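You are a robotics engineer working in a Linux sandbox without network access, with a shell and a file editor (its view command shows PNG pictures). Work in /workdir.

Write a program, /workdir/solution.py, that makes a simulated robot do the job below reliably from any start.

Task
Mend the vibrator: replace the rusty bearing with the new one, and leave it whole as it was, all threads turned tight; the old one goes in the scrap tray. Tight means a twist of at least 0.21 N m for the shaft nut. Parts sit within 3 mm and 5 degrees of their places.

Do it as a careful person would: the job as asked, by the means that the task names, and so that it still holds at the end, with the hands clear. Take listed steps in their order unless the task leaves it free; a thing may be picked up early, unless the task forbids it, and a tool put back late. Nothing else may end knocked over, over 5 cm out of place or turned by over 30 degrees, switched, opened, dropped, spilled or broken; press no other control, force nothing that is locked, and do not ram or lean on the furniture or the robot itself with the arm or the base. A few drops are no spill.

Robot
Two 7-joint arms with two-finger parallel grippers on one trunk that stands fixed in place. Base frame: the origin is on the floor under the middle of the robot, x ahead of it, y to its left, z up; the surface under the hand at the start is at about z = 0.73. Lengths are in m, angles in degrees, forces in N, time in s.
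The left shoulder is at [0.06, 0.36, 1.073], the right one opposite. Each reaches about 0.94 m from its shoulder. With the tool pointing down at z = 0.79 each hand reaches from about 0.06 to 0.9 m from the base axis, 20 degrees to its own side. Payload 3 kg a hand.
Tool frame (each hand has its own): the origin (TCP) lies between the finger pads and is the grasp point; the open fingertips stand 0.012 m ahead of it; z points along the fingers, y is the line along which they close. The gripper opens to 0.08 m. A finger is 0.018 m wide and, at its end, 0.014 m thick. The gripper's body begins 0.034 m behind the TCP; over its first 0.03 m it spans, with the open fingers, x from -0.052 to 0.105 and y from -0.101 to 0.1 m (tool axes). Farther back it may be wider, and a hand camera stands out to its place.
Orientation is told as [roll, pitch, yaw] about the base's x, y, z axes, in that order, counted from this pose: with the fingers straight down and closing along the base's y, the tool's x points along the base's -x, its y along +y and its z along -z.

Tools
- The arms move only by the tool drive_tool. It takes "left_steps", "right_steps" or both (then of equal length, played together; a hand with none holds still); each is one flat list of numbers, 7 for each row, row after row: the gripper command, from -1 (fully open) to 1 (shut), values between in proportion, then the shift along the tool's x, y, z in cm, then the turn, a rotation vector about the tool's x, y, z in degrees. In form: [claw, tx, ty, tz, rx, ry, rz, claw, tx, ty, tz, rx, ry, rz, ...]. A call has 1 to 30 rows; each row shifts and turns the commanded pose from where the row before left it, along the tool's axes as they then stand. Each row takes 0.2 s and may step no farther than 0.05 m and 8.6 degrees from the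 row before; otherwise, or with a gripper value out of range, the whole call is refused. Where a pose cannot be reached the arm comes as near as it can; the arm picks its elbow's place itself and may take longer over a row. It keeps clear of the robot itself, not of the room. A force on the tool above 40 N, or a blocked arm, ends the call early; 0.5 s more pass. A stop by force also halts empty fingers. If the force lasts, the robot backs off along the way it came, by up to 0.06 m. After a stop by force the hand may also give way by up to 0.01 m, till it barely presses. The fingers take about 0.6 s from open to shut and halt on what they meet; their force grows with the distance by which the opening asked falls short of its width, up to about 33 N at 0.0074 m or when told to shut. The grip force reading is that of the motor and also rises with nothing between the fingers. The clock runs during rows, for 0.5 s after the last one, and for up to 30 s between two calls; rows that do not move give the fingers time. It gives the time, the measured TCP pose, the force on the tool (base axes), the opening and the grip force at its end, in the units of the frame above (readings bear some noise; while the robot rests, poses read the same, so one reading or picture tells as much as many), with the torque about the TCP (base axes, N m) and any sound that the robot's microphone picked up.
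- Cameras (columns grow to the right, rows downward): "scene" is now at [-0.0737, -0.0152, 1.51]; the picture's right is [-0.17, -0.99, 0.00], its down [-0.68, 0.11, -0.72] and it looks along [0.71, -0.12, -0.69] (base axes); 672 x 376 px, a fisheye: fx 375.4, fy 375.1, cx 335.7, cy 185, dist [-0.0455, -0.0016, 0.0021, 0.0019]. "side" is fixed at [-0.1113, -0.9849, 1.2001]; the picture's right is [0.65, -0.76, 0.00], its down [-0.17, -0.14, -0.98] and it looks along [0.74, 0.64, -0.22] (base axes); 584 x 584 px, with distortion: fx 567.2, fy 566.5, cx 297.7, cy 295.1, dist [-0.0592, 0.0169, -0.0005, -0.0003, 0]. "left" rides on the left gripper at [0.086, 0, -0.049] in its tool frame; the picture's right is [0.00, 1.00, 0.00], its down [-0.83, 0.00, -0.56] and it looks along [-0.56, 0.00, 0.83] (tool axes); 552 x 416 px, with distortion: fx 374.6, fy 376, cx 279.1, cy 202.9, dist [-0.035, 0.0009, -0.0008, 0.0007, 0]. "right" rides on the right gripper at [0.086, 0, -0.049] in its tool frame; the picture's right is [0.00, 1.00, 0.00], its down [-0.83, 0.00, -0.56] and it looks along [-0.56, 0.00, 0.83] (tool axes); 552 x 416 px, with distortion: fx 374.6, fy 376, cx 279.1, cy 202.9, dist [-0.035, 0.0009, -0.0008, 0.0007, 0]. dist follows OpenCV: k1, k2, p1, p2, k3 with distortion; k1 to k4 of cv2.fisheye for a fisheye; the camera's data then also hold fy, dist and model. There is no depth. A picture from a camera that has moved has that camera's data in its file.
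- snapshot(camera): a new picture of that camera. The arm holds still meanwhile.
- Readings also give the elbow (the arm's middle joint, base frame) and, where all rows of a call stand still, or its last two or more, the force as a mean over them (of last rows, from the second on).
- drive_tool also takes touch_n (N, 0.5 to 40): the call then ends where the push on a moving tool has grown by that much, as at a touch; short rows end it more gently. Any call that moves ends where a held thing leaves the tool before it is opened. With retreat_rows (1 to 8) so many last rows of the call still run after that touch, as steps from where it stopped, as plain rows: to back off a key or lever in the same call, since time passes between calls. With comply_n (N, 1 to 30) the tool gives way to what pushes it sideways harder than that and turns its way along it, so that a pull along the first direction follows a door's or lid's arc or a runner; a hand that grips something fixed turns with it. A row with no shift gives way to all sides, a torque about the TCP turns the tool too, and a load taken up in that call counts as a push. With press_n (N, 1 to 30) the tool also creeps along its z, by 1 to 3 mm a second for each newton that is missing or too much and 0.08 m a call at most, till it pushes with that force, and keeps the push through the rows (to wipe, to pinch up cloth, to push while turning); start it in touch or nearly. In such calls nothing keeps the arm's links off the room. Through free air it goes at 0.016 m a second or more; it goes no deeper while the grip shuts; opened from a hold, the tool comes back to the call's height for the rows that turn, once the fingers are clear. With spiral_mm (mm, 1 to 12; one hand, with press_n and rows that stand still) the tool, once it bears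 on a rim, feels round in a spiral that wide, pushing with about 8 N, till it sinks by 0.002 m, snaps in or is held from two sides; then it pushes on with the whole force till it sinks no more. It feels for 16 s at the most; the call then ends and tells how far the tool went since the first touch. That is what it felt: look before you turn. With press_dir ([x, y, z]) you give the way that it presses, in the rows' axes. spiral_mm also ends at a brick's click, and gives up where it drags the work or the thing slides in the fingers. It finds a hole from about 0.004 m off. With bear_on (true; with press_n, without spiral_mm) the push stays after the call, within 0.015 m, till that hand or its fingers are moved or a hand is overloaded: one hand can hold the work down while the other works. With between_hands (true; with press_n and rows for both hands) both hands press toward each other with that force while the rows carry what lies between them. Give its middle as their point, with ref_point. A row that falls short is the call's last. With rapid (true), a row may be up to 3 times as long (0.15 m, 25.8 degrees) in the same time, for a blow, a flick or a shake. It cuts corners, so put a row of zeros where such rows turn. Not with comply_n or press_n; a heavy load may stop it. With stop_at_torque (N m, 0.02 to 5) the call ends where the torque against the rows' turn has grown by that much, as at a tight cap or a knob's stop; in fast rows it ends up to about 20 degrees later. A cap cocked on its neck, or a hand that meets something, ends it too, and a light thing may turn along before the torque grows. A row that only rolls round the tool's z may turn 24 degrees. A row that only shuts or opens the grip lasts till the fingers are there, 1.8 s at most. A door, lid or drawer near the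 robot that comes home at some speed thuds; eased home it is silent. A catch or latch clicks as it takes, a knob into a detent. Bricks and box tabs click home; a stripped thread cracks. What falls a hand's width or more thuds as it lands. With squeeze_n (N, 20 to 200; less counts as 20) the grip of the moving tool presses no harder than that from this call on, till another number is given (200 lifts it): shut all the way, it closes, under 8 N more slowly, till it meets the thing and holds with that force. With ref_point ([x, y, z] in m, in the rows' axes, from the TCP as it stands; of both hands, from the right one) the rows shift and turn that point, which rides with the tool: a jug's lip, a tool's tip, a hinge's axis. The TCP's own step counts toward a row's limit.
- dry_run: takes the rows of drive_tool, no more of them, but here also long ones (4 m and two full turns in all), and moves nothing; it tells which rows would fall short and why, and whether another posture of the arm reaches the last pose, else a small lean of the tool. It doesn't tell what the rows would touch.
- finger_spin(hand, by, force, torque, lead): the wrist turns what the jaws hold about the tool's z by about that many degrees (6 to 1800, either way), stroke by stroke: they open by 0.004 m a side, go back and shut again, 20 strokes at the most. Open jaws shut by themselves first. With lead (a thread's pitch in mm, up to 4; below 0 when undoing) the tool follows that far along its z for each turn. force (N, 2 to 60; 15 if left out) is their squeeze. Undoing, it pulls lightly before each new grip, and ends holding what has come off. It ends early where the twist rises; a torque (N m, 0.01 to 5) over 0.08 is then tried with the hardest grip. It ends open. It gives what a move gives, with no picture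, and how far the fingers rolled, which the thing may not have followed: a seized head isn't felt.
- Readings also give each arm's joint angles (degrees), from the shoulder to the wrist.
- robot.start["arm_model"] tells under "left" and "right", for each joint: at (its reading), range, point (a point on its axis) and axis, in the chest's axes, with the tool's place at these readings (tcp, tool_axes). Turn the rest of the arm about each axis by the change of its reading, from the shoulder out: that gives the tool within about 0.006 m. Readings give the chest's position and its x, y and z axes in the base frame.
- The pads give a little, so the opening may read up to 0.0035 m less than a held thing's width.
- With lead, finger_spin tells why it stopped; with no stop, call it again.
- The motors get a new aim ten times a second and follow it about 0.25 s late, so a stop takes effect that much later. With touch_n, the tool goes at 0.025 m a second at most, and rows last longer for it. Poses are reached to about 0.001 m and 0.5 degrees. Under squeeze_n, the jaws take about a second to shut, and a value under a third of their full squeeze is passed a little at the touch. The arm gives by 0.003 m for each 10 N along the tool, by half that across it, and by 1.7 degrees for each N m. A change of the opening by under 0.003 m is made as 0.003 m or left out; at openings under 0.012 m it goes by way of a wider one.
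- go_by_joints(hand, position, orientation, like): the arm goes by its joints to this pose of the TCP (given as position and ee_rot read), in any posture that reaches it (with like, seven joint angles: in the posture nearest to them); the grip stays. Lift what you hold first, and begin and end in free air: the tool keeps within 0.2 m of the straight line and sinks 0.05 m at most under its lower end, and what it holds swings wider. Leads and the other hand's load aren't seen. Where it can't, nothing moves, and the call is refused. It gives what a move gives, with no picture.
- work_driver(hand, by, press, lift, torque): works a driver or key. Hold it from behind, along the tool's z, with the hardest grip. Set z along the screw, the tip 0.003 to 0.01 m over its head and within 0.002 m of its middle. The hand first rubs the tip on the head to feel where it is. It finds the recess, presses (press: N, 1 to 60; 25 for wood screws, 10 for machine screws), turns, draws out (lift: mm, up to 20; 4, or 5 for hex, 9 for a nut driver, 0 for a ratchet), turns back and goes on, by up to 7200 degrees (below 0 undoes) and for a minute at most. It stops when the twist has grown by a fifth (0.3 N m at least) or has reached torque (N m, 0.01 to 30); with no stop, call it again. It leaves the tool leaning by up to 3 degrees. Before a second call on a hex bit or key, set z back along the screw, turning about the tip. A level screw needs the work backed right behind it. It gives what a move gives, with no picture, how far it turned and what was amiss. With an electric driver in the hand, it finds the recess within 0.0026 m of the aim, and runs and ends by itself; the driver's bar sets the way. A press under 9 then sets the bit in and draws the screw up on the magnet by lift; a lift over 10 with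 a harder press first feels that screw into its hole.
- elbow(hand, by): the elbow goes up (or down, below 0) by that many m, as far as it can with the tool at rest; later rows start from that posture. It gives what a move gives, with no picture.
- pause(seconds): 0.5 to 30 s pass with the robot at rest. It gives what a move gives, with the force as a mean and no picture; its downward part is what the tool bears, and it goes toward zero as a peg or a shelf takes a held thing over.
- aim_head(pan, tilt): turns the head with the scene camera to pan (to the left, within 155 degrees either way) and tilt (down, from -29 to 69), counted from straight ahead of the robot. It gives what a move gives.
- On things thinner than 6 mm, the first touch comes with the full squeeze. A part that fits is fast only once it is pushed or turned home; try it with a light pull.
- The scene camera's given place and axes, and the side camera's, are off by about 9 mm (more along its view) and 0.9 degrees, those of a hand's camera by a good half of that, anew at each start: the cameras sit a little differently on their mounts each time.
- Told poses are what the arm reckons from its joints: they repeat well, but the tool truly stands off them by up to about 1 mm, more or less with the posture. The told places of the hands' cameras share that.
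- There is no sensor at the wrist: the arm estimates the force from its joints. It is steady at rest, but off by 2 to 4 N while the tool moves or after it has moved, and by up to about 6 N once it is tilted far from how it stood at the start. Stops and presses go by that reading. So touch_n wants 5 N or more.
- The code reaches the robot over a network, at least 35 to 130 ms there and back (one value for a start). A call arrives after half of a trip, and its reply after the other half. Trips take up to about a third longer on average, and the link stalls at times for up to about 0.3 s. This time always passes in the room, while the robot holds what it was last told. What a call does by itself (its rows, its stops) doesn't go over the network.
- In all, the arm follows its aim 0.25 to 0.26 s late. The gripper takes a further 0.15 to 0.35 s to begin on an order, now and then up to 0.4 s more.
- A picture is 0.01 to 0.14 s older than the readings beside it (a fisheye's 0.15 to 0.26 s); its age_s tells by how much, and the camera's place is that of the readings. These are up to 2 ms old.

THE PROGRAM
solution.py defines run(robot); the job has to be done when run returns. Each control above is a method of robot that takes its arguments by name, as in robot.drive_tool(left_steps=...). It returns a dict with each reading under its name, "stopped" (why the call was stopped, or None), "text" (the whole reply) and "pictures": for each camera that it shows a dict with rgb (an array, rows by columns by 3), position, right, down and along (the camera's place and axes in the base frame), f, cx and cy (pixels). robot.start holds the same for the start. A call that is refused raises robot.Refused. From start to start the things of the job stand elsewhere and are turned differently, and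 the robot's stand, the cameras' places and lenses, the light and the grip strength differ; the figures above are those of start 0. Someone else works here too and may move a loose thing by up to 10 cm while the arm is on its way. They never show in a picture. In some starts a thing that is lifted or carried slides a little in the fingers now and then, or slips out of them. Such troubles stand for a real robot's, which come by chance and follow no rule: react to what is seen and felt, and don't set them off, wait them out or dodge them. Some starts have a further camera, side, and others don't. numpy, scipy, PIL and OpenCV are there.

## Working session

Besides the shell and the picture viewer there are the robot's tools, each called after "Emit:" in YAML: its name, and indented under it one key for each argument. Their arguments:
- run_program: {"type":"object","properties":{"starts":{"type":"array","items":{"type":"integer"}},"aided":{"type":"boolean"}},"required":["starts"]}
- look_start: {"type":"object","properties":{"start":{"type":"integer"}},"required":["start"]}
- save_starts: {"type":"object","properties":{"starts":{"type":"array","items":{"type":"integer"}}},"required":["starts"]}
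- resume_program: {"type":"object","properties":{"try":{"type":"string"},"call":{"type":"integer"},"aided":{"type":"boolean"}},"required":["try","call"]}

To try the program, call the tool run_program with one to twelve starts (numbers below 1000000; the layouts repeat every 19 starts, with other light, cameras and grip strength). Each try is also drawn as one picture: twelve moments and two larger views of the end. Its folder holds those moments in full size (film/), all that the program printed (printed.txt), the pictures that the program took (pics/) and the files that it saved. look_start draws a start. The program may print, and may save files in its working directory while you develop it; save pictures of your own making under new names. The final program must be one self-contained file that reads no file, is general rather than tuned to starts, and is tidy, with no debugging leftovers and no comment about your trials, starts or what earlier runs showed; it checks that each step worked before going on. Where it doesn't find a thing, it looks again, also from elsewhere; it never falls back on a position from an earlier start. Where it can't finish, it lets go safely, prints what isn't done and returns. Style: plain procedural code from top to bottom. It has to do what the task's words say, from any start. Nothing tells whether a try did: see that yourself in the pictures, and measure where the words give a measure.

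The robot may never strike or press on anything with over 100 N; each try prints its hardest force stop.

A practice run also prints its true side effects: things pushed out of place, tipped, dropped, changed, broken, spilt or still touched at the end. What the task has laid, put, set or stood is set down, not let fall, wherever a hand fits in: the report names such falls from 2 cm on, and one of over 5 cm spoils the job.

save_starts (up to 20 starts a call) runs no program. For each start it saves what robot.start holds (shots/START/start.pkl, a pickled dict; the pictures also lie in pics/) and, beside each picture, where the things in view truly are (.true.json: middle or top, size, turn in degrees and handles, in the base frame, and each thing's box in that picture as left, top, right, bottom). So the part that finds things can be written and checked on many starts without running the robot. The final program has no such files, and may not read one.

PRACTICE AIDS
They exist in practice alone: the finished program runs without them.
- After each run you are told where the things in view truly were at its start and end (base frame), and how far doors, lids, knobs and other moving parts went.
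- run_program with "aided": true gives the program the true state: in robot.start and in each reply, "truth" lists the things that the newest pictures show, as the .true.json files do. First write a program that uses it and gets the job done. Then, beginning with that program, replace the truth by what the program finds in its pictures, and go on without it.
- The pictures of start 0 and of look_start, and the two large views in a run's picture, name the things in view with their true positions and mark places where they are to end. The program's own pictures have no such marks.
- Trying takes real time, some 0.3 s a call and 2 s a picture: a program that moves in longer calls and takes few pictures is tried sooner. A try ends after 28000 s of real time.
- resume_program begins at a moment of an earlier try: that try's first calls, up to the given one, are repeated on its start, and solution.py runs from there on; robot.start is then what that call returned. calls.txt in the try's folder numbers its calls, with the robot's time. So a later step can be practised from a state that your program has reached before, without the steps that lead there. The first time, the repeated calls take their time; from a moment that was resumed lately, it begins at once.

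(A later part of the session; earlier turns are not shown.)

Emit:
run_program:
  starts: [1,8,12,13,15,16,18,3]
  aided: true

```text
start 1: the program ran to its end; ended at 435 s after 206 calls; force stops 0; side effects: vb nut on the floor; picture: runs/023_start1/film.png
truly, at the start (base frame, m): new bearing middle [0.78, 0.12, 0.74], turned 162.0 degrees; weight cover middle [0.73, 0.0, 0.867], turned -90.0 degrees; scrap tray top [0.753, 0.285, 0.734], turned -86.0 degrees
truly, at the end (base frame, m): new bearing middle [0.78, 0.12, 0.74], turned 162.0 degrees; half-moon weight middle [0.718, 0.0, 0.855], turned -90.0 degrees; half-moon weight middle [0.718, 0.0, 0.867], turned -90.0 degrees; weight cover middle [0.549, -0.307, 0.786], turned -90.0 degrees; rusty bearing middle [0.73, 0.0, 0.827], turned -90.0 degrees; scrap tray top [0.753, 0.285, 0.734], turned -86.0 degrees

start 8: the program ran to its end; ended at 1150 s after 533 calls; force stops 0; side effects: none; picture: runs/023_start8/film.png
truly, at the start (base frame, m): new bearing middle [0.528, 0.04, 0.74], turned 17.0 degrees; weight cover middle [0.68, -0.1, 0.867], turned -90.0 degrees; scrap tray top [0.842, 0.034, 0.734], turned -70.0 degrees
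truly, at the end (base frame, m): new bearing middle [0.68, -0.1, 0.827], turned 90.0 degrees; weight cover middle [0.68, -0.1, 0.867], turned -89.0 degrees; rusty bearing middle [0.835, 0.037, 0.744], turned -75.0 degrees; scrap tray top [0.842, 0.034, 0.734], turned -70.0 degrees

start 12: the program ran to its end; ended at 274 s after 146 calls; force stops 0; side effects: none; picture: runs/023_start12/film.png
truly, at the start (base frame, m): new bearing middle [0.619, 0.141, 0.74], turned -24.0 degrees; weight cover middle [0.73, 0.0, 0.867], turned -90.0 degrees; scrap tray top [0.903, 0.249, 0.734], turned -109.0 degrees
truly, at the end (base frame, m): new bearing middle [0.619, 0.141, 0.74], turned -24.0 degrees; half-moon weight middle [0.718, 0.0, 0.855], turned -90.0 degrees; half-moon weight middle [0.718, 0.0, 0.867], turned -90.0 degrees; shaft nut middle [0.73, 0.0, 0.881], turned -90.0 degrees; weight cover middle [0.649, -0.207, 0.784], turned 74.0 degrees; rusty bearing middle [0.73, 0.0, 0.827], turned -90.0 degrees; scrap tray top [0.903, 0.249, 0.734], turned -109.0 degrees

start 13: the program ran to its end; ended at 1166 s after 574 calls; force stops 0; side effects: none; picture: runs/023_start13/film.png
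truly, at the start (base frame, m): new bearing middle [0.526, -0.157, 0.74], turned 171.0 degrees; weight cover middle [0.68, -0.1, 0.867], turned -90.0 degrees; scrap tray top [0.756, 0.135, 0.734], turned 8.0 degrees
truly, at the end (base frame, m): new bearing middle [0.68, -0.099, 0.827], turned 90.0 degrees; shaft nut middle [0.68, -0.1, 0.881], turned -126.0 degrees; weight cover middle [0.68, -0.1, 0.867], turned -107.0 degrees; rusty bearing middle [0.758, 0.139, 0.744], turned -52.0 degrees; scrap tray top [0.763, 0.135, 0.734], turned 6.0 degrees

start 15: the program ran to its end; ended at 1418 s after 681 calls; force stops 0; side effects: none; picture: runs/023_start15/film.png
truly, at the start (base frame, m): new bearing middle [0.602, -0.069, 0.74], turned 98.0 degrees; weight cover middle [0.68, -0.2, 0.867], turned -90.0 degrees; scrap tray top [0.772, 0.102, 0.734], turned -66.0 degrees
truly, at the end (base frame, m): new bearing middle [0.68, -0.2, 0.827], turned -90.0 degrees; weight cover middle [0.68, -0.2, 0.867], turned -77.0 degrees; rusty bearing middle [0.779, 0.099, 0.744], turned -120.0 degrees; scrap tray top [0.772, 0.102, 0.734], turned -66.0 degrees

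start 16: the program ran to its end; ended at 1364 s after 651 calls; force stops 0; side effects: vb bearing was dropped, not set down; vb cover was dropped, not set down; vb weight2 was dropped, not set down; picture: runs/023_start16/film.png
truly, at the start (base frame, m): new bearing middle [0.463, 0.017, 0.74], turned -23.0 degrees; weight cover middle [0.68, -0.1, 0.867], turned -90.0 degrees; scrap tray top [0.801, 0.123, 0.734], turned 85.0 degrees
truly, at the end (base frame, m): new bearing middle [0.371, -0.109, 0.747], turned 25.0 degrees; spacer collar middle [0.661, -0.381, 0.736], turned -90.0 degrees; half-moon weight middle [0.549, -0.321, 0.736], turned 90.0 degrees; half-moon weight middle [0.366, -0.158, 0.736], turned -101.0 degrees; shaft nut middle [0.459, -0.261, 0.738], turned -173.0 degrees; weight cover middle [0.46, -0.52, 0.786], turned -81.0 degrees; rusty bearing middle [0.795, 0.118, 0.744], turned -68.0 degrees; scrap tray top [0.801, 0.123, 0.734], turned 85.0 degrees

start 18: the program ran to its end; ended at 178 s after 98 calls; force stops 0; side effects: none; picture: runs/023_start18/film.png
truly, at the start (base frame, m): new bearing middle [0.55, 0.001, 0.74], turned 73.0 degrees; weight cover middle [0.68, -0.05, 0.867], turned -90.0 degrees; scrap tray top [0.753, 0.132, 0.734], turned -23.0 degrees
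truly, at the end (base frame, m): new bearing middle [0.55, 0.001, 0.74], turned 73.0 degrees; weight cover middle [0.675, -0.041, 0.87], turned -151.0 degrees; scrap tray top [0.753, 0.132, 0.734], turned -23.0 degrees

start 3: the program ran to its end; ended at 429 s after 194 calls; force stops 0; side effects: vb nut is still touched; picture: runs/023_start3/film.png
truly, at the start (base frame, m): new bearing middle [0.567, 0.204, 0.74], turned -171.0 degrees; weight cover middle [0.68, -0.05, 0.867], turned -90.0 degrees; scrap tray top [0.725, 0.236, 0.734], turned -51.0 degrees
truly, at the end (base frame, m): new bearing middle [0.567, 0.204, 0.74], turned -171.0 degrees; half-moon weight middle [0.669, -0.05, 0.855], turned -90.0 degrees; half-moon weight middle [0.669, -0.05, 0.867], turned -90.0 degrees; weight cover middle [0.502, -0.4, 0.786], turned -90.0 degrees; rusty bearing middle [0.68, -0.05, 0.827], turned -90.0 degrees; scrap tray top [0.725, 0.236, 0.734], turned -51.0 degrees
```

```bash
cd /workdir; python dev/dm.py 023 | cut -c1-190
```

```text
## 023_start1
   #85 nut r=0.094 h=0.110  | T None | F None s15 r0
     ! Giving up: the nut is not to be found. Not done: take off the nut, take off the upper weight, take off the lower weight, take off  @ #205
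   END 434.6 calls 206 pics 64 cpu 49
## 023_start3
   #80 nut r=0.020 h=0.171  | T None | F None s15 r0
     ! Giving up: the nut is not to be found. Not done: take off the nut, take off the upper weight, take off the lower weight, take off  @ #192
   END 428.6 calls 194 pics 62 cpu 49
## 023_start8
   #81 nut r=0.132 h=0.069  | T [0.557, -0.06, 0.738] -172.0 0 | F [557.5, -59.8, 727.5] yaw 7.2 tilt 0.4 q0.74/0.48 s1 r1
   #113 upper weight r=0.123 h=0.072  | T [0.669, -0.1, 0.855] -90.0 0 | F [560.0, -176.8, 728.5] yaw 177.1 tilt 0.4 q0.81/0.41 s1 r1
   #129 upper weight r=0.253 h=0.018  | T [0.427, -0.165, 0.736] -93.0 0 | F [438.6, -165.9, 729.5] yaw 177.0 tilt 0.4 q0.87/0.45 s1 r1
   #173 lower weight r=0.206 h=0.018  | T [0.465, -0.069, 0.736] -91.0 0 | F [477.0, -68.4, 728.3] yaw 178.5 tilt 0.2 q0.82/0.78 s1 r1
   #204 spacer r=0.076 h=0.117  | T [0.565, -0.211, 0.736] -138.0 0 | F [564.8, -210.7, 728.8] yaw -65.5 tilt 0.8 q0.68/0.44 s1 r1
   #220 spacer r=0.172 h=0.018  | T [0.608, -0.255, 0.736] -138.0 0 | F [608.6, -254.7, 728.4] yaw -152.3 tilt 0.2 q0.82/0.53 s1 r1
   #267 old bearing r=0.143 h=0.038  | T [0.623, 0.031, 0.74] -90.0 0 | F [623.5, 30.9, 730.2] yaw 89.9 tilt 0.5 q0.80/0.66 s1 r1
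   #284 old bearing r=0.178 h=0.038  | T [0.669, 0.084, 0.74] -82.0 0 | F [669.4, 83.9, 729.8] yaw 98.0 tilt 0.6 q0.79/0.65 s1 r1
   #328 new bearing r=0.194 h=0.018  | T [0.524, 0.029, 0.74] 92.0 0 | F [523.9, 30.5, 728.6] yaw 91.6 tilt 0.1 q0.76/0.61 s1 r1
   #377 lower weight r=0.176 h=0.025  | T [0.498, -0.041, 0.736] -89.0 0 | F [509.1, -39.7, 728.2] yaw -178.4 tilt 0.5 q0.78/0.37 s1 r1
   The vibrator is mended.
   END 1150.0 calls 533 pics 101 cpu 190
## 023_start12
   #33 cover r=0.077 h=0.170  | T [0.649, -0.207, 0.784] 74.0 150 | F None s15 r0
     ! Giving up: the cover is not to be found. Not done: take off the cover, take off the nut, take off the upper weight, take off the l @ #144
   END 274.4 calls 146 pics 60 cpu 24
## 023_start13
   #32 cover r=0.077 h=0.169  | T [0.556, -0.406, 0.781] -22.0 90 | F [569.3, -374.3, 781.0] yaw -109.5 tilt 90.1 q0.65/0.16 s4 r1
     ! Trouble with the cover: the fingers missed the cover. @ #64
   #136 upper weight r=0.074 h=0.139  DRAG | T [0.651, 0.163, 0.736] -77.0 0 | F [662.1, 165.9, 729.2] yaw -166.8 tilt 0.1 q0.87/0.52 s4 r1
   #240 old bearing r=0.094 h=0.090  | T [0.58, -0.049, 0.744] -105.0 12 | F [582.6, -48.7, 734.2] yaw 75.3 tilt 11.6 q0.78/0.63 s1 r1
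   #256 old bearing r=0.111 h=0.070  | T [0.563, -0.068, 0.74] -73.0 0 | F [563.5, -67.5, 729.6] yaw 107.2 tilt 0.3 q0.81/0.62 s1 r1
   #303 new bearing r=0.291 h=0.021  | T [0.384, -0.045, 0.74] 114.0 0 | F [384.3, -44.7, 729.5] yaw 113.7 tilt 0.0 q0.81/0.68 s1 r1
     ! Trouble with the new bearing: the fingers missed the new bearing. @ #316
   #394 nut r=0.094 h=0.096  DRAG DRAG | T [0.582, -0.145, 0.744] 3.0 90 | F [583.2, -152.8, 743.3] yaw 113.1 tilt 89.2 q0.62/0.45 s4 r1
   #438 nut r=0.270 h=0.032  | T None | F [439.9, -188.6, 746.3] yaw 12.1 tilt 179.5 q0.81/0.72 s2 r2
   The vibrator is mended.
   END 1166.4 calls 574 pics 125 cpu 127
## 023_start15
   #76 SLIP nut: stopped  | T [0.513, -0.301, 0.738] 47.0 0 | F [512.5, -300.2, 732.8] yaw 18.3 tilt 0.1 q0.82/0.53 s1 r1
   #145 old bearing r=0.186 h=0.038  | T [0.5, -0.154, 0.74] -91.0 0 | F [499.6, -152.8, 731.1] yaw 89.3 tilt 0.6 q0.82/0.63 s1 r1
   #162 SLIP old bearing:  | T [0.479, -0.12, 0.74] -90.0 0 | F [477.7, -120.0, 731.6] yaw 90.2 tilt 0.6 q0.84/0.67 s1 r1
   #220 new bearing r=0.057 h=0.132  | T None | F [492.7, -108.5, 751.1] yaw -31.8 tilt 179.0 q0.70/0.32 s4 r1
   #256 new bearing r=0.355 h=0.055  | T [0.296, 0.031, 0.74] -120.0 0 | F [294.9, 31.1, 731.8] yaw 60.6 tilt 0.2 q0.82/0.65 s1 r2
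   #317 lower weight r=0.178 h=0.018  | T [0.628, -0.384, 0.736] -90.0 0 | F [638.2, -383.9, 730.5] yaw 179.9 tilt 0.7 q0.82/0.40 s1 r1
   #345 upper weight r=0.147 h=0.018  | T [0.574, -0.316, 0.736] -90.0 0 | F [584.3, -315.6, 730.7] yaw -179.8 tilt 0.9 q0.84/0.39 s1 r1
   #360 upper weight r=0.036 h=0.171  | T [0.481, -0.181, 0.736] 180.0 0 | F [480.8, -193.7, 731.0] yaw 89.9 tilt 1.0 q0.79/0.36 s4 r1
   #407 nut r=0.094 h=0.097  | T None | F [364.1, -210.2, 745.6] yaw -34.9 tilt 179.5 q0.81/0.75 s8 r1
     ! Trouble with the nut: the left arm fell short. @ #461
   #480 nut r=0.252 h=0.038  | T [0.427, -0.301, 0.744] -111.0 90 | F [435.5, -304.2, 747.2] yaw 171.1 tilt 89.0 q0.79/0.75 s2 r2
   #603 cover r=0.096 h=0.153  | T [0.464, -0.607, 0.786] -77.0 0 | F [463.2, -606.9, 730.6] yaw 2.5 tilt 0.1 q0.80/0.23 s9 r1
   The vibrator is mended.
   END 1418.3 calls 681 pics 176 cpu 154
## 023_start16
   #31 cover r=0.096 h=0.153  | T [0.398, -0.636, 0.781] -31.0 90 | F [427.4, -587.3, 781.5] yaw -117.0 tilt 89.7 q0.79/0.22 s12 r1
     ! Trouble with the cover: the left arm fell short. @ #123
   #201 nut r=0.131 h=0.082  | T [0.551, -0.06, 0.738] -173.0 0 | F [551.2, -60.4, 729.7] yaw -51.7 tilt 0.7 q0.77/0.49 s1 r1
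   #237 upper weight r=0.035 h=0.171  | T [0.669, -0.1, 0.855] -91.0 0 | F [501.6, -103.3, 729.3] yaw -136.9 tilt 0.8 q0.82/0.37 s1 r1
   #270 lower weight r=0.017 h=0.171  | T [0.455, -0.189, 0.736] 168.0 180 | F [457.3, -178.4, 729.7] yaw -102.3 tilt 0.7 q0.79/0.38 s4 r1
   #304 lower weight r=0.215 h=0.018  | T [0.47, -0.19, 0.736] 157.0 180 | F [474.7, -179.4, 729.6] yaw -112.8 tilt 0.4 q0.80/0.74 s1 r1
   #367 old bearing r=0.194 h=0.038  | T [0.626, 0.087, 0.74] -69.0 0 | F [626.7, 86.8, 730.1] yaw 111.0 tilt 0.2 q0.76/0.64 s1 r1
   #385 old bearing r=0.235 h=0.040  | T [0.777, 0.114, 0.744] -50.0 0 | F [777.2, 114.1, 734.2] yaw 130.1 tilt 0.1 q0.64/0.42 s1 r1
   #416 new bearing r=0.262 h=0.018  | T [0.436, -0.005, 0.74] -51.0 0 | F [436.1, -5.1, 729.9] yaw 129.4 tilt 0.4 q0.79/0.63 s1 r2
   #444 new bearing r=0.019 h=0.171  | T [0.371, -0.109, 0.747] 25.0 158 | F [371.2, -105.4, 755.8] yaw 165.4 tilt 157.9 q0.77/0.31 s8 r1
     ! Trouble with the new bearing: the fingers missed the new bearing. @ #509
     ! Trouble with the new bearing: the right arm fell short. @ #513
     ! Trouble with the new bearing: the fingers missed the new bearing. @ #577
     ! Trouble with the new bearing: the right arm fell short. @ #581
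     ! Trouble with the new bearing: the fingers missed the new bearing. @ #645
     ! Trouble with the new bearing: the right arm fell short. @ #649
     ! Giving up: the new bearing gives too much trouble. Not done: put on the new bearing, put on the spacer, put on the lower weight, p @ #649
   END 1364.2 calls 651 pics 195 cpu 167
## 023_start18
   #27 cover r=0.019 h=0.171  | T [0.652, -0.049, 0.869] -122.0 11 | F  [677.4, -45.7, 813.6] yaw -0.5 tilt 0.0 TAKEN q0.68/0.21 s3 r1
     ! Trouble with the cover: the cover is no longer where it was. @ #48
     ! Trouble with the cover: the cover is no longer where it was. @ #56
     ! Trouble with the cover: the cover is no longer where it was. @ #64
     ! Trouble with the cover: the cover is no longer where it was. @ #72
     ! Trouble with the cover: the cover is no longer where it was. @ #80
     ! Trouble with the cover: the cover is no longer where it was. @ #88
     ! Trouble with the cover: the cover is no longer where it was. @ #96
     ! Giving up: the cover gives too much trouble. Not done: take off the cover, take off the nut, take off the upper weight, take off t @ #96
   END 178.5 calls 98 pics 43 cpu 38
```

```bash
cd /workdir && ls && ls src dev runs | head -120 && wc -l src/*.py && cat src/mk.sh dev/x.sh
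```

```text
dev
pics
runs
shots
solution.py
src
start0
dev:
a_v3.py
a_vision_v1.py
a_vision_v2.py
b_v1.py
b_v2.py
ba.py
c_v1.py
c_v2.py
cam.py
dm.py
drop.py
e1.py
e2.py
e3.py
e4.py
e5.py
e6.py
e7.py
ed.py
kin.py
lg.py
lib0.py
m0.pkl
mont.py
ortho.py
sm.py
vt.py
x.sh
x0r.npy

runs:
002_start0
003_start0
004_start0
005_start0
006_start0
007_start0
008_start0
009_start0
010_start0
011_start0
012_start0
013_start0
014_start0
014_start17
014_start3
014_start6
015_start0
015_start17
015_start3
015_start6
016_start17
017_start6
018_start17
019_start0
019_start3
020_start3
021_start0
021_start1
021_start10
021_start11
021_start17
021_start2
021_start4
021_start5
021_start6
021_start7
021_start8
021_start9
022_start1
022_start12
022_start13
022_start14
022_start17
022_start8
023_start1
023_start12
023_start13
023_start15
023_start16
023_start18
023_start3
023_start8

src:
a_vision.py
b_motion.py
c_job.py
mk.sh
z_debug.py
  396 src/a_vision.py
  285 src/b_motion.py
  802 src/c_job.py
   67 src/z_debug.py
 1550 total
cd /workdir/src
if [ "$1" = final ]; then cat a_vision.py b_motion.py c_job.py > ../solution.py; else cat a_vision.py b_motion.py c_job.py z_debug.py > ../solution.py; fi
python -m pyflakes ../solution.py 2>/dev/null; python -c "import ast;ast.parse(open('/workdir/solution.py').read())"; wc -l ../solution.py
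cd /workdir/src; cat a_vision.py b_motion.py c_job.py z_debug.py $1 > ../solution.py; python -c "import ast;ast.parse(open('/workdir/solution.py').read())"
```

```bash
cd /workdir && cat src/a_vision.py
```

```text
"""Replace the rusty bearing of the vibrator motor and put the motor together again.

Lengths are in m and angles in degrees, in the base frame. A part's pose is (p, R): p lies on the
axis of its bore, in its underside. A tool orientation is (yaw, pitch), with the yaw counted on
through whole turns so that the wrist is never wound past its stops.
"""
import re
from itertools import product

import cv2
import numpy as np
from scipy.optimize import least_squares
from scipy.spatial.transform import Rotation

S = {}
TABLE = 0.73
UP = np.array([0.0, 0.0, 1.0])


# ---------------------------------------------------------------- geometry and part models

def turn(vector):
    return Rotation.from_rotvec(vector, degrees=True).as_matrix()


def level(yaw):
    return turn([0, 0, yaw])


def tool_axes(yaw, pitch):
    return level(yaw) @ turn([0, pitch, 0]) @ np.diag([-1.0, 1.0, -1.0])


def yaw_of(R):
    return np.degrees(np.arctan2(R[1, 0] - R[0, 1], R[0, 0] + R[1, 1]))


def tilt_of(R):
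    return np.degrees(np.arccos(np.clip(R[2, 2], -1, 1)))


def wrap(angle, period=360):
    return (angle + period / 2) % period - period / 2


def circle(radius, x=0.0, corners=64, start=0.0):
    a = np.radians(start) + np.arange(corners) * 2 * np.pi / corners
    return np.c_[x + radius * np.cos(a), radius * np.sin(a)]


def box(length, width):
    return np.array([[1, 1], [-1, 1], [-1, -1], [1, -1]]) * [length / 2, width / 2]


def hull(*outlines):
    return cv2.convexHull(np.vstack(outlines).astype(np.float32))[:, 0].astype(float)


def along_outline(outline, z, spacing):
    """Evenly spaced points of a closed outline at height z, and their tangents."""
    closed = np.vstack([outline, outline[:1]])
    side = np.diff(closed, axis=0)
    ends = np.r_[0, np.cumsum(np.linalg.norm(side, axis=1))]
    count = max(12, int(ends[-1] / spacing))
    s = (np.arange(count) + 0.5) * ends[-1] / count
    i = np.searchsorted(ends, s) - 1
    tangent = side[i] / np.diff(ends)[i, None]
    points = closed[i] + tangent * (s - ends[i])[:, None]
    return np.c_[points, np.full(count, z)], np.c_[tangent, np.zeros(count)]


def model(layers, period, hue, toppled):
    """A part made of layers (outline, from z, to z); a layer that goes down is a hole.

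    period is the turn after which the part looks the same (0: round) and hue its range of hues.
    toppled lists the other ways in which it can lie, as a tip and a turn about its own axis.
    """
    radius = max(np.linalg.norm(outline, axis=1).max() for outline, _, _ in layers)
    cell = radius / 100
    heights, floors = np.zeros((2, 205, 205), np.float32)
    edges = []
    for outline, z0, z1 in layers:
        inside = cv2.fillPoly(np.zeros_like(heights), [np.round((outline / cell + 102) * 16).astype(np.int32)],
                              1, shift=4) > 0
        floors[inside & (heights == 0)] = z0
        heights[inside] = z1
        edges += [along_outline(outline, z, radius / 20) for z in {z0, z1}]
    rows, columns = 8 * np.array(np.nonzero(heights[::8, ::8]))
    points, spots = np.vstack([e[0] for e in edges]), (np.c_[columns, rows] - 102) * cell
    top, floor = (np.c_[spots, z[rows, columns]][::len(spots) // 40] for z in (heights, floors))
    return dict(radius=radius, height=float(heights.max()), heights=heights, floors=floors, period=period, hue=hue,
                solids=[layer for layer in layers if layer[2] > layer[1]], body=np.vstack([points[::3], top, floor]),
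                core=floor + (top - floor) * np.resize([0.9, 0.2, 0.6], (len(top), 1)),
                points=points, tangents=np.vstack([e[1] for e in edges]),
                toppled=[turn([0, tip, 0]) @ level(spin) for tip, spin in toppled])


def edges_of(name, pose, eye):
    """Points and tangents of a part's rims, and of the lines along which its flanks turn from the eye."""
    part, (p, R) = PARTS[name], pose
    points, tangents = [part['points']], [part['tangents']]
    for outline, z0, z1 in part['solids']:
        rays, sides = outline - ((eye - p) @ R)[:2], np.roll(outline, -1, 0) - outline
        facing = rays[:, 0] * sides[:, 1] > rays[:, 1] * sides[:, 0]
        heights = np.arange(z0, z1, part['radius'] / 20)[1:]
        for corner in outline[facing != np.roll(facing, 1)]:
            points.append(np.c_[np.tile(corner, (len(heights), 1)), heights])
            tangents.append(np.tile(UP, (len(heights), 1)))
    return p + np.vstack(points) @ R.T, np.vstack(tangents) @ R.T


HALF_MOON = hull(circle(0.038)[circle(0.038)[:, 0] > -1e-6], circle(0.015))
WEIGHT = model([(HALF_MOON, 0, 0.012), (box(0.0122, 0.0122), 0.012, 0)], 360, (-20, 12), [(90, 0), (90, 157)])
BEARING = [(hull(circle(0.021), circle(0.009, 0.031), circle(0.009, -0.031)), 0, 0.008),
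           (circle(0.0039, 0.031), 0.008, 0), (circle(0.0039, -0.031), 0.008, 0),
           (circle(0.020), 0.008, 0.020), (circle(0.0165), 0.020, 0.020),
           (circle(0.0118), 0.020, 0.020), (circle(0.0085), 0.020, 0)]
PARTS = {
    'cover': model([(circle(0.0498), 0, 0.0907), (circle(0.0126), 0.0907, 0.1126)], 0, (32, 68), [(90, 0)]),
    'nut': model([(circle(0.009), 0, 0.0054), (circle(0.015, corners=12), 0.0054, 0.0164),
                  (circle(0.00425), 0.0164, 0)], 30, (28, 68), [(180, 0), (90, 15), (42, 15)]),
    'upper weight': WEIGHT,
    'lower weight': WEIGHT,
    'spacer': model([(circle(0.014), 0, 0.012), (circle(0.0085), 0.012, 0)], 0, None, [(90, 0), (27, 0)]),
    'old bearing': model(BEARING, 180, (8, 36), [(180, 0), (92, 67), (92, -67)]),
    'new bearing': model(BEARING, 180, (195, 245), [(180, 0), (92, 67), (92, -67)]),
    'tray': model([(hull(*[circle(0.01) + corner for corner in box(0.1395, 0.0995)]), 0.003, 0.0285)], 180,
                  (-20, 12), []),
    'shaft': model([(circle(0.008), 0, 0.056), (circle(0.004), 0.056, 0.074)], 0, None, []),
}


# ---------------------------------------------------------------- cameras

def slab(*sections):
    return np.array([[x, y, z] for half, y0, y1, z in sections for x in (-half, half) for y in (y0, y1)])


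FINGER = [slab((0.009, 0.0015, 0.0150, 0.0105), (0.009, 0.0015, 0.016, -0.010)),
          slab((0.0105, 0.008, 0.016, -0.005), (0.0115, 0.012, 0.038, -0.034))]


def told_pose(reading, hand):
    roll, pitch, yaw = reading[hand + '_ee_rot']
    axes = level(yaw) @ turn([0, pitch, 0]) @ turn([roll, 0, 0]) @ tool_axes(0, 0)
    return np.array(reading[hand + '_position'], float), axes


def compose(a, b):
    return a[0] + a[1] @ b[0], a[1] @ b[1]


def place(pose, points):
    return pose[0] + points @ pose[1].T


def inverse(pose):
    return -pose[1].T @ pose[0], pose[1].T


def make_view(picture, camera, reading):
    """A picture with its camera's place; that of a hand's camera follows from the tool and the mount."""
    view = dict(picture, camera=camera, image=picture['rgb'].astype(np.float32))
    view['free'] = np.ones(view['image'].shape[:2], np.float32)
    u, _, v = np.linalg.svd(np.array([view['right'], view['down'], view['along']]).T)
    view['eye'], view['axes'] = np.array(view['position'], float), u @ v
    if camera != 'scene':
        position, axes = view['tool'] = told_pose(reading, camera)
        mount = S['mount'].setdefault(camera, compose(inverse(view['tool']), (view['eye'], view['axes'])))
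        view['eye'], view['axes'] = compose(view['tool'], mount)
        for side in (-1, 1):
            for piece in FINGER:
                corners = (piece + [0, reading[camera + '_opening'] / 2, 0]) * [1, side, 1]
                outline = hull(project(view, position + corners @ axes.T))
                cv2.fillConvexPoly(view['free'], np.round(outline).astype(np.int32), 0)
    return view


def project(view, points):
    x, y, z = np.moveaxis((points - view['eye']) @ view['axes'], -1, 0)
    a, b = x / np.maximum(z, 1e-4), y / np.maximum(z, 1e-4)
    r2 = a * a + b * b + 1e-12
    if view['model'] == 'fisheye':
        angle = np.arctan(np.sqrt(r2))
        gain = angle * np.polyval([*view['dist'][::-1], 1], angle ** 2) / np.sqrt(r2)
        a, b = a * gain, b * gain
    else:
        k1, k2, p1, p2, k3 = view['dist']
        r2 = np.minimum(r2, 2)
        gain = np.polyval([k3, k2, k1, 1], r2)
        a, b = (a * gain + 2 * p1 * a * b + p2 * (r2 + 2 * a * a),
                b * gain + 2 * p2 * a * b + p1 * (r2 + 2 * b * b))
    return np.stack([view['f'] * a + view['cx'], view['fy'] * b + view['cy']], -1)


def sample(image, pixels):
    return cv2.remap(image, np.clip(pixels, -9, 9999).astype(np.float32), None, cv2.INTER_LINEAR)


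def from_above(view, corner, cell, shape, z):
    """The picture laid onto the plane at height z (rows along x), and where it shows that plane."""
    x, y = np.meshgrid(corner[0] + np.arange(shape[0]) * cell, corner[1] + np.arange(shape[1]) * cell,
                       indexing='ij')
    pixels = project(view, np.stack([x, y, np.full(x.shape, z)], -1))
    return sample(view['image'], pixels), sample(view['free'], pixels) > 0.999


def has_hue(image, camera, hues):
    """Where an image shows a clear colour in this range, with the grey table taken as white."""
    hsv = cv2.cvtColor(image / S['white'][camera], cv2.COLOR_RGB2HSV)
    return ((hsv[..., 0] - hues[0]) % 360 < hues[1] - hues[0]) & (hsv[..., 1] > 0.24) & (hsv[..., 2] > 0.12)


def hidden(points, eye, name, pose):
    """Which points the part at this pose hides from the eye."""
    part = PARTS[name]
    start, goal = (points - pose[0]) @ pose[1], (eye - pose[0]) @ pose[1]
    way = (goal - start) / np.linalg.norm(goal - start, axis=1, keepdims=True)
    steps = np.geomspace(0.05 * part['radius'], 2 * (part['radius'] + part['height']), 50)
    ray = start[:, None] + way[:, None] * steps[:, None]
    cells = ray[..., :2] * 100 / part['radius'] + 102
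    top, floor = sample(part['heights'], cells), sample(part['floors'], cells)
    body = sample((part['heights'] > 0).astype(np.float32), cells) > 0.99
    return (body & (ray[..., 2] < top - 0.0003) & (ray[..., 2] > floor + 0.0001)).any(1)


def table_matches(views, centre):
    """Pairs of rays, each in its camera's axes, that two views cast onto the same spot of the table."""
    cell, size, half, slack = 0.0008, 420, 22, 36
    corner = centre[:2] - cell * size / 2
    maps = []
    for view in views:
        image, seen = from_above(view, corner, cell, (size, size), TABLE)
        grey = np.log(image.mean(2) + 5)
        grain = (cv2.GaussianBlur(grey, (0, 0), 1.2) - cv2.GaussianBlur(grey, (0, 0), 6))
        seen = cv2.erode(seen.astype(np.uint8), np.ones((15, 15)))
        maps.append((np.clip(grain, -0.12, 0.12) * seen, cv2.erode(seen, np.ones((2 * half, 2 * half)))))
    pairs = []
    grid = range(half + slack, size - half - slack, 30)
    for i, j in zip(*np.triu_indices(len(views), 1)):
        for r, c in ((r, c) for r in grid for c in grid if maps[i][1][r, c] and maps[j][1][r, c]):
            wide = half + slack
            alike = cv2.matchTemplate(maps[j][0][r - wide:r + wide + 1, c - wide:c + wide + 1],
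                                      maps[i][0][r - half:r + half + 1, c - half:c + half + 1],
                                      cv2.TM_CCOEFF_NORMED)
            a, b = np.unravel_index(alike.argmax(), alike.shape)
            if alike[a, b] < 0.65 or min(a, b) == 0 or max(a, b) == 2 * slack:
                continue
            shift = [k - slack + (v[2] - v[0]) / (4 * v[1] - 2 * v[0] - 2 * v[2] + 1e-9)
                     for k, v in ((a, alike[a - 1:a + 2, b]), (b, alike[a, b - 1:b + 2]))]
            spots = [np.r_[corner + (np.array([r, c]) + s) * cell, TABLE] for s in (0, shift)]
            pairs.append([np.r_[k, (spot - views[k]['eye']) @ views[k]['axes']] for k, spot in zip((i, j), spots)])
    return np.array(pairs).reshape(-1, 2, 4)


def fit_mount(hand, views, centre):
    """Set the camera's mount so that the table's grain agrees in all views; returns the misfit."""
    told = S['mount'][hand]
    places = np.array([view['tool'][0] for view in views])
    axes = np.array([view['tool'][1] for view in views])
    x = np.zeros(7)
    for _ in range(2):
        pairs = table_matches(views, centre)
        if len(pairs) < 60:
            return np.inf
        index = pairs[..., 0].astype(int)

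        def mount(x):
            return compose(told, (x[:3] / 1000, turn(x[3:6])))

        def misfit(x):
            offset, turned = mount(x)
            eye = (places + axes @ offset)[index]
            ray = np.einsum('npab,npb->npa', (axes @ turned)[index], pairs[..., 1:])
            spot = eye + ray * (TABLE + x[6] / 1000 - eye[..., 2:]) / ray[..., 2:]
            return np.r_[(spot[:, 0] - spot[:, 1])[:, :2].ravel() * 1000, x / [5, 5, 8, 0.5, 0.5, 0.5, 0.3]]

        solved = least_squares(misfit, x, loss='cauchy', f_scale=0.6)
        x = solved.x
        for view in views:
            view['eye'], view['axes'] = compose(view['tool'], mount(x))
    S['mount'][hand] = mount(x)
    return float(np.median(np.abs(solved.fun))) / 1000


# ---------------------------------------------------------------- finding parts in a picture

def guesses(view, name, centre, reach, rest=np.eye(3)):
    """The likeliest poses of a part within reach of centre, by its colour and edges; rest tells how it lies."""
    part, eye = PARTS[name], view['eye']
    heights = part['body'] @ rest[2]
    plane, origin = centre[2] + np.ptp(heights) * 0.7, centre - UP * heights.min() * (tilt_of(rest) > 0)
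    cell = max(part['radius'] / 40, min(eye[2] - plane, 0.9) / 300, 0.0008)
    half = reach + 1.5 * max(part['radius'], part['height']) + 0.02
    corner, size = centre[:2] - half, int(2 * half / cell)
    image, seen = from_above(view, corner, cell, (size, size), plane)
    image = cv2.GaussianBlur(image, (0, 0), 0.7)
    slope = np.gradient(image, axis=0) + 1j * np.gradient(image, axis=1)
    edge = (slope ** 2).sum(2) / ((np.abs(slope) ** 2).sum(2) + 80)
    edge *= cv2.erode(seen.astype(np.uint8), np.ones((7, 7)))
    edge = cv2.GaussianBlur(edge.real, (0, 0), 1) + 1j * cv2.GaussianBlur(edge.imag, (0, 0), 1)
    paint = has_hue(image, view['camera'], part['hue']) & seen if part['hue'] else seen

    def look_up(grid, places, points):
        gain = (eye[2] - plane) / (eye[2] - origin[2] - points[:, 2])
        index = [np.clip((((places[:, k, None] + points[:, k] - eye[k]) * gain + eye[k] - corner[k]) / cell
                          + 0.5).astype(int), 0, size - 1) for k in (0, 1)]
        return grid[index[0], index[1]]

    steps = np.arange(-reach, reach + cell, 1.5 * cell)
    places = np.stack(np.meshgrid(steps, steps), -1).reshape(-1, 2)
    places = centre[:2] + places[np.linalg.norm(places, axis=1) <= reach + cell]
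    around = np.vstack([part['core'][::4] @ (level(yaw) @ rest).T for yaw in range(0, 360, 90)])
    places = places[look_up(paint, places, around).mean(1) > 0.15]
    best, best_yaw = np.full(len(places), -1.0), np.zeros(len(places))
    for yaw in np.arange(0, (part['period'] or 1) if abs(rest[2, 2]) > 0.99 else 360, 6):
        R = level(yaw) @ rest
        points, tangents = (values[::3] for values in edges_of(name, (origin, R), eye))
        shown = ~hidden(points, eye, name, (origin, R))
        course = ((tangents + (eye - points) * tangents[:, 2:] / (points - eye)[:, 2:]) @ [1, 1j, 0])[shown]
        score = -(look_up(edge, places, points[shown] - origin) @ np.exp(-2j * np.angle(course))).real / shown.sum()
        score += 0.3 * look_up(paint, places, part['core'] @ R.T).mean(1)
        best_yaw[score > best] = yaw
        best = np.maximum(best, score)
    found = []
    while len(found) < 4 and len(best) and best.max() > 0:
        i = best.argmax()
        found.append(((np.r_[places[i], origin[2]], level(best_yaw[i]) @ rest), best[i]))
        best[np.linalg.norm(places - places[i], axis=1) < 0.3 * part['radius']] = 0
    return found


def edges_near(view, name, pose, pivot, others):
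    """The picture's edges on either side of each edge point that the part shows at this pose.

    Returns their strengths and offsets (px), how each point moves across its edge as the part
    shifts and turns about pivot, and the offset that still counts as a match.
    """
    points, tangents = edges_of(name, pose, view['eye'])
    shown = ~np.any([hidden(points, view['eye'], *thing) for thing in [(name, pose), *others]], axis=0)
    pixels = project(view, points)
    tangent = project(view, points + 1e-4 * tangents) - pixels
    tangent /= np.linalg.norm(tangent, axis=1, keepdims=True) + 1e-12
    normal = tangent[:, ::-1] * [1, -1]
    shown &= sample(view['free'], pixels[:, None] + normal[:, None] * [[-3], [0], [3]]).min(1) > 0.999
    if shown.sum() < 25:
        return None
    points, pixels, tangent, normal = points[shown], pixels[shown], tangent[shown], normal[shown]
    offsets = np.arange(-16, 16.1, 0.5)
    line = pixels[:, None] + normal[:, None] * offsets[:, None]

    def strength(way, other_way):
        step = sum(sample(view['image'], line + (k * other_way + way)[:, None])
                   - sample(view['image'], line + (k * other_way - way)[:, None]) for k in (-1, 0, 1))
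        return np.linalg.norm(step, axis=2) / 3

    edge = np.maximum(strength(normal, tangent) - strength(tangent, normal), 0)
    edge *= sample(cv2.erode(view['free'], np.ones((5, 5))), line) > 0.999
    peak, where = np.zeros_like(edge), np.tile(offsets, (len(edge), 1))
    inner, before, after = edge[:, 1:-1], edge[:, :-2], edge[:, 2:]
    peak[:, 1:-1] = ((inner > before) & (inner >= after)) * inner ** 2 / (inner ** 2 + 15 ** 2)
    where[:, 1:-1] += 0.25 * np.clip((after - before) / np.maximum(2 * inner - before - after, 1e-6), -1, 1)
    motions = [*np.eye(3), *(np.cross(axis, points - pivot) for axis in np.eye(3))]
    slopes = np.stack([((project(view, points + 1e-5 * m) - pixels) * normal).sum(1) / 1e-5 for m in motions], 1)
    tolerance = np.maximum(1.2, 0.0004 * view['f'] / np.linalg.norm(points - view['eye'], axis=1))
    return peak, where, slopes, tolerance[:, None]


def fit(views, name, pose, leeway, others=(), blur=3.0):
    """Pull a part's edges onto those of the pictures; others are the things that may hide it.

    leeway tells how far the pose may be off: shifts (mm) and turns along the base's axes.
    Returns the pose and how well the edges agree, from 0 to 1; of several views, in the second best.
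    """
    part, (p, R) = PARTS[name], pose
    unit = np.array(leeway, float) * np.repeat([0.001, np.pi / 180], 3)
    moved, middle = np.zeros(6), UP * part['height'] * 0.7
    for width in (blur, blur / 2, 1.0, 0.8):
        pivot = p + R @ middle
        found = [edges for view in views if (edges := edges_near(view, name, (p, R), pivot, others))]
        if len(found) < min(len(views), 2):
            return (p, R), 0.0
        peak, where, slopes, _ = (np.vstack(values) for values in zip(*found))
        slopes, step = slopes * unit, np.zeros(6)
        for _ in range(8):
            pull = peak * np.exp(-0.5 * ((where - (slopes @ step)[:, None]) / width) ** 2)
            trust = pull.sum(1) / (pull.sum(1) + 0.2)
            target = (pull * where).sum(1) / (pull.sum(1) + 1e-9)
            weighted = slopes.T * trust / (4 * width ** 2)
            step = np.linalg.solve(weighted @ slopes + np.eye(6), weighted @ target - moved)
        moved += step
        R = turn(np.degrees(step[3:] * unit[3:])) @ R
        p = pivot + step[:3] * unit[:3] - R @ middle
    agreement = [(peak * np.exp(-0.5 * ((where - (slopes @ (step * unit))[:, None]) / tolerance) ** 2)).max(1).sum()
                 / max(len(peak), 0.3 * len(part['points'])) for peak, where, slopes, tolerance in found]
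    return (p, R), float(sorted(agreement)[-2:][0])
```

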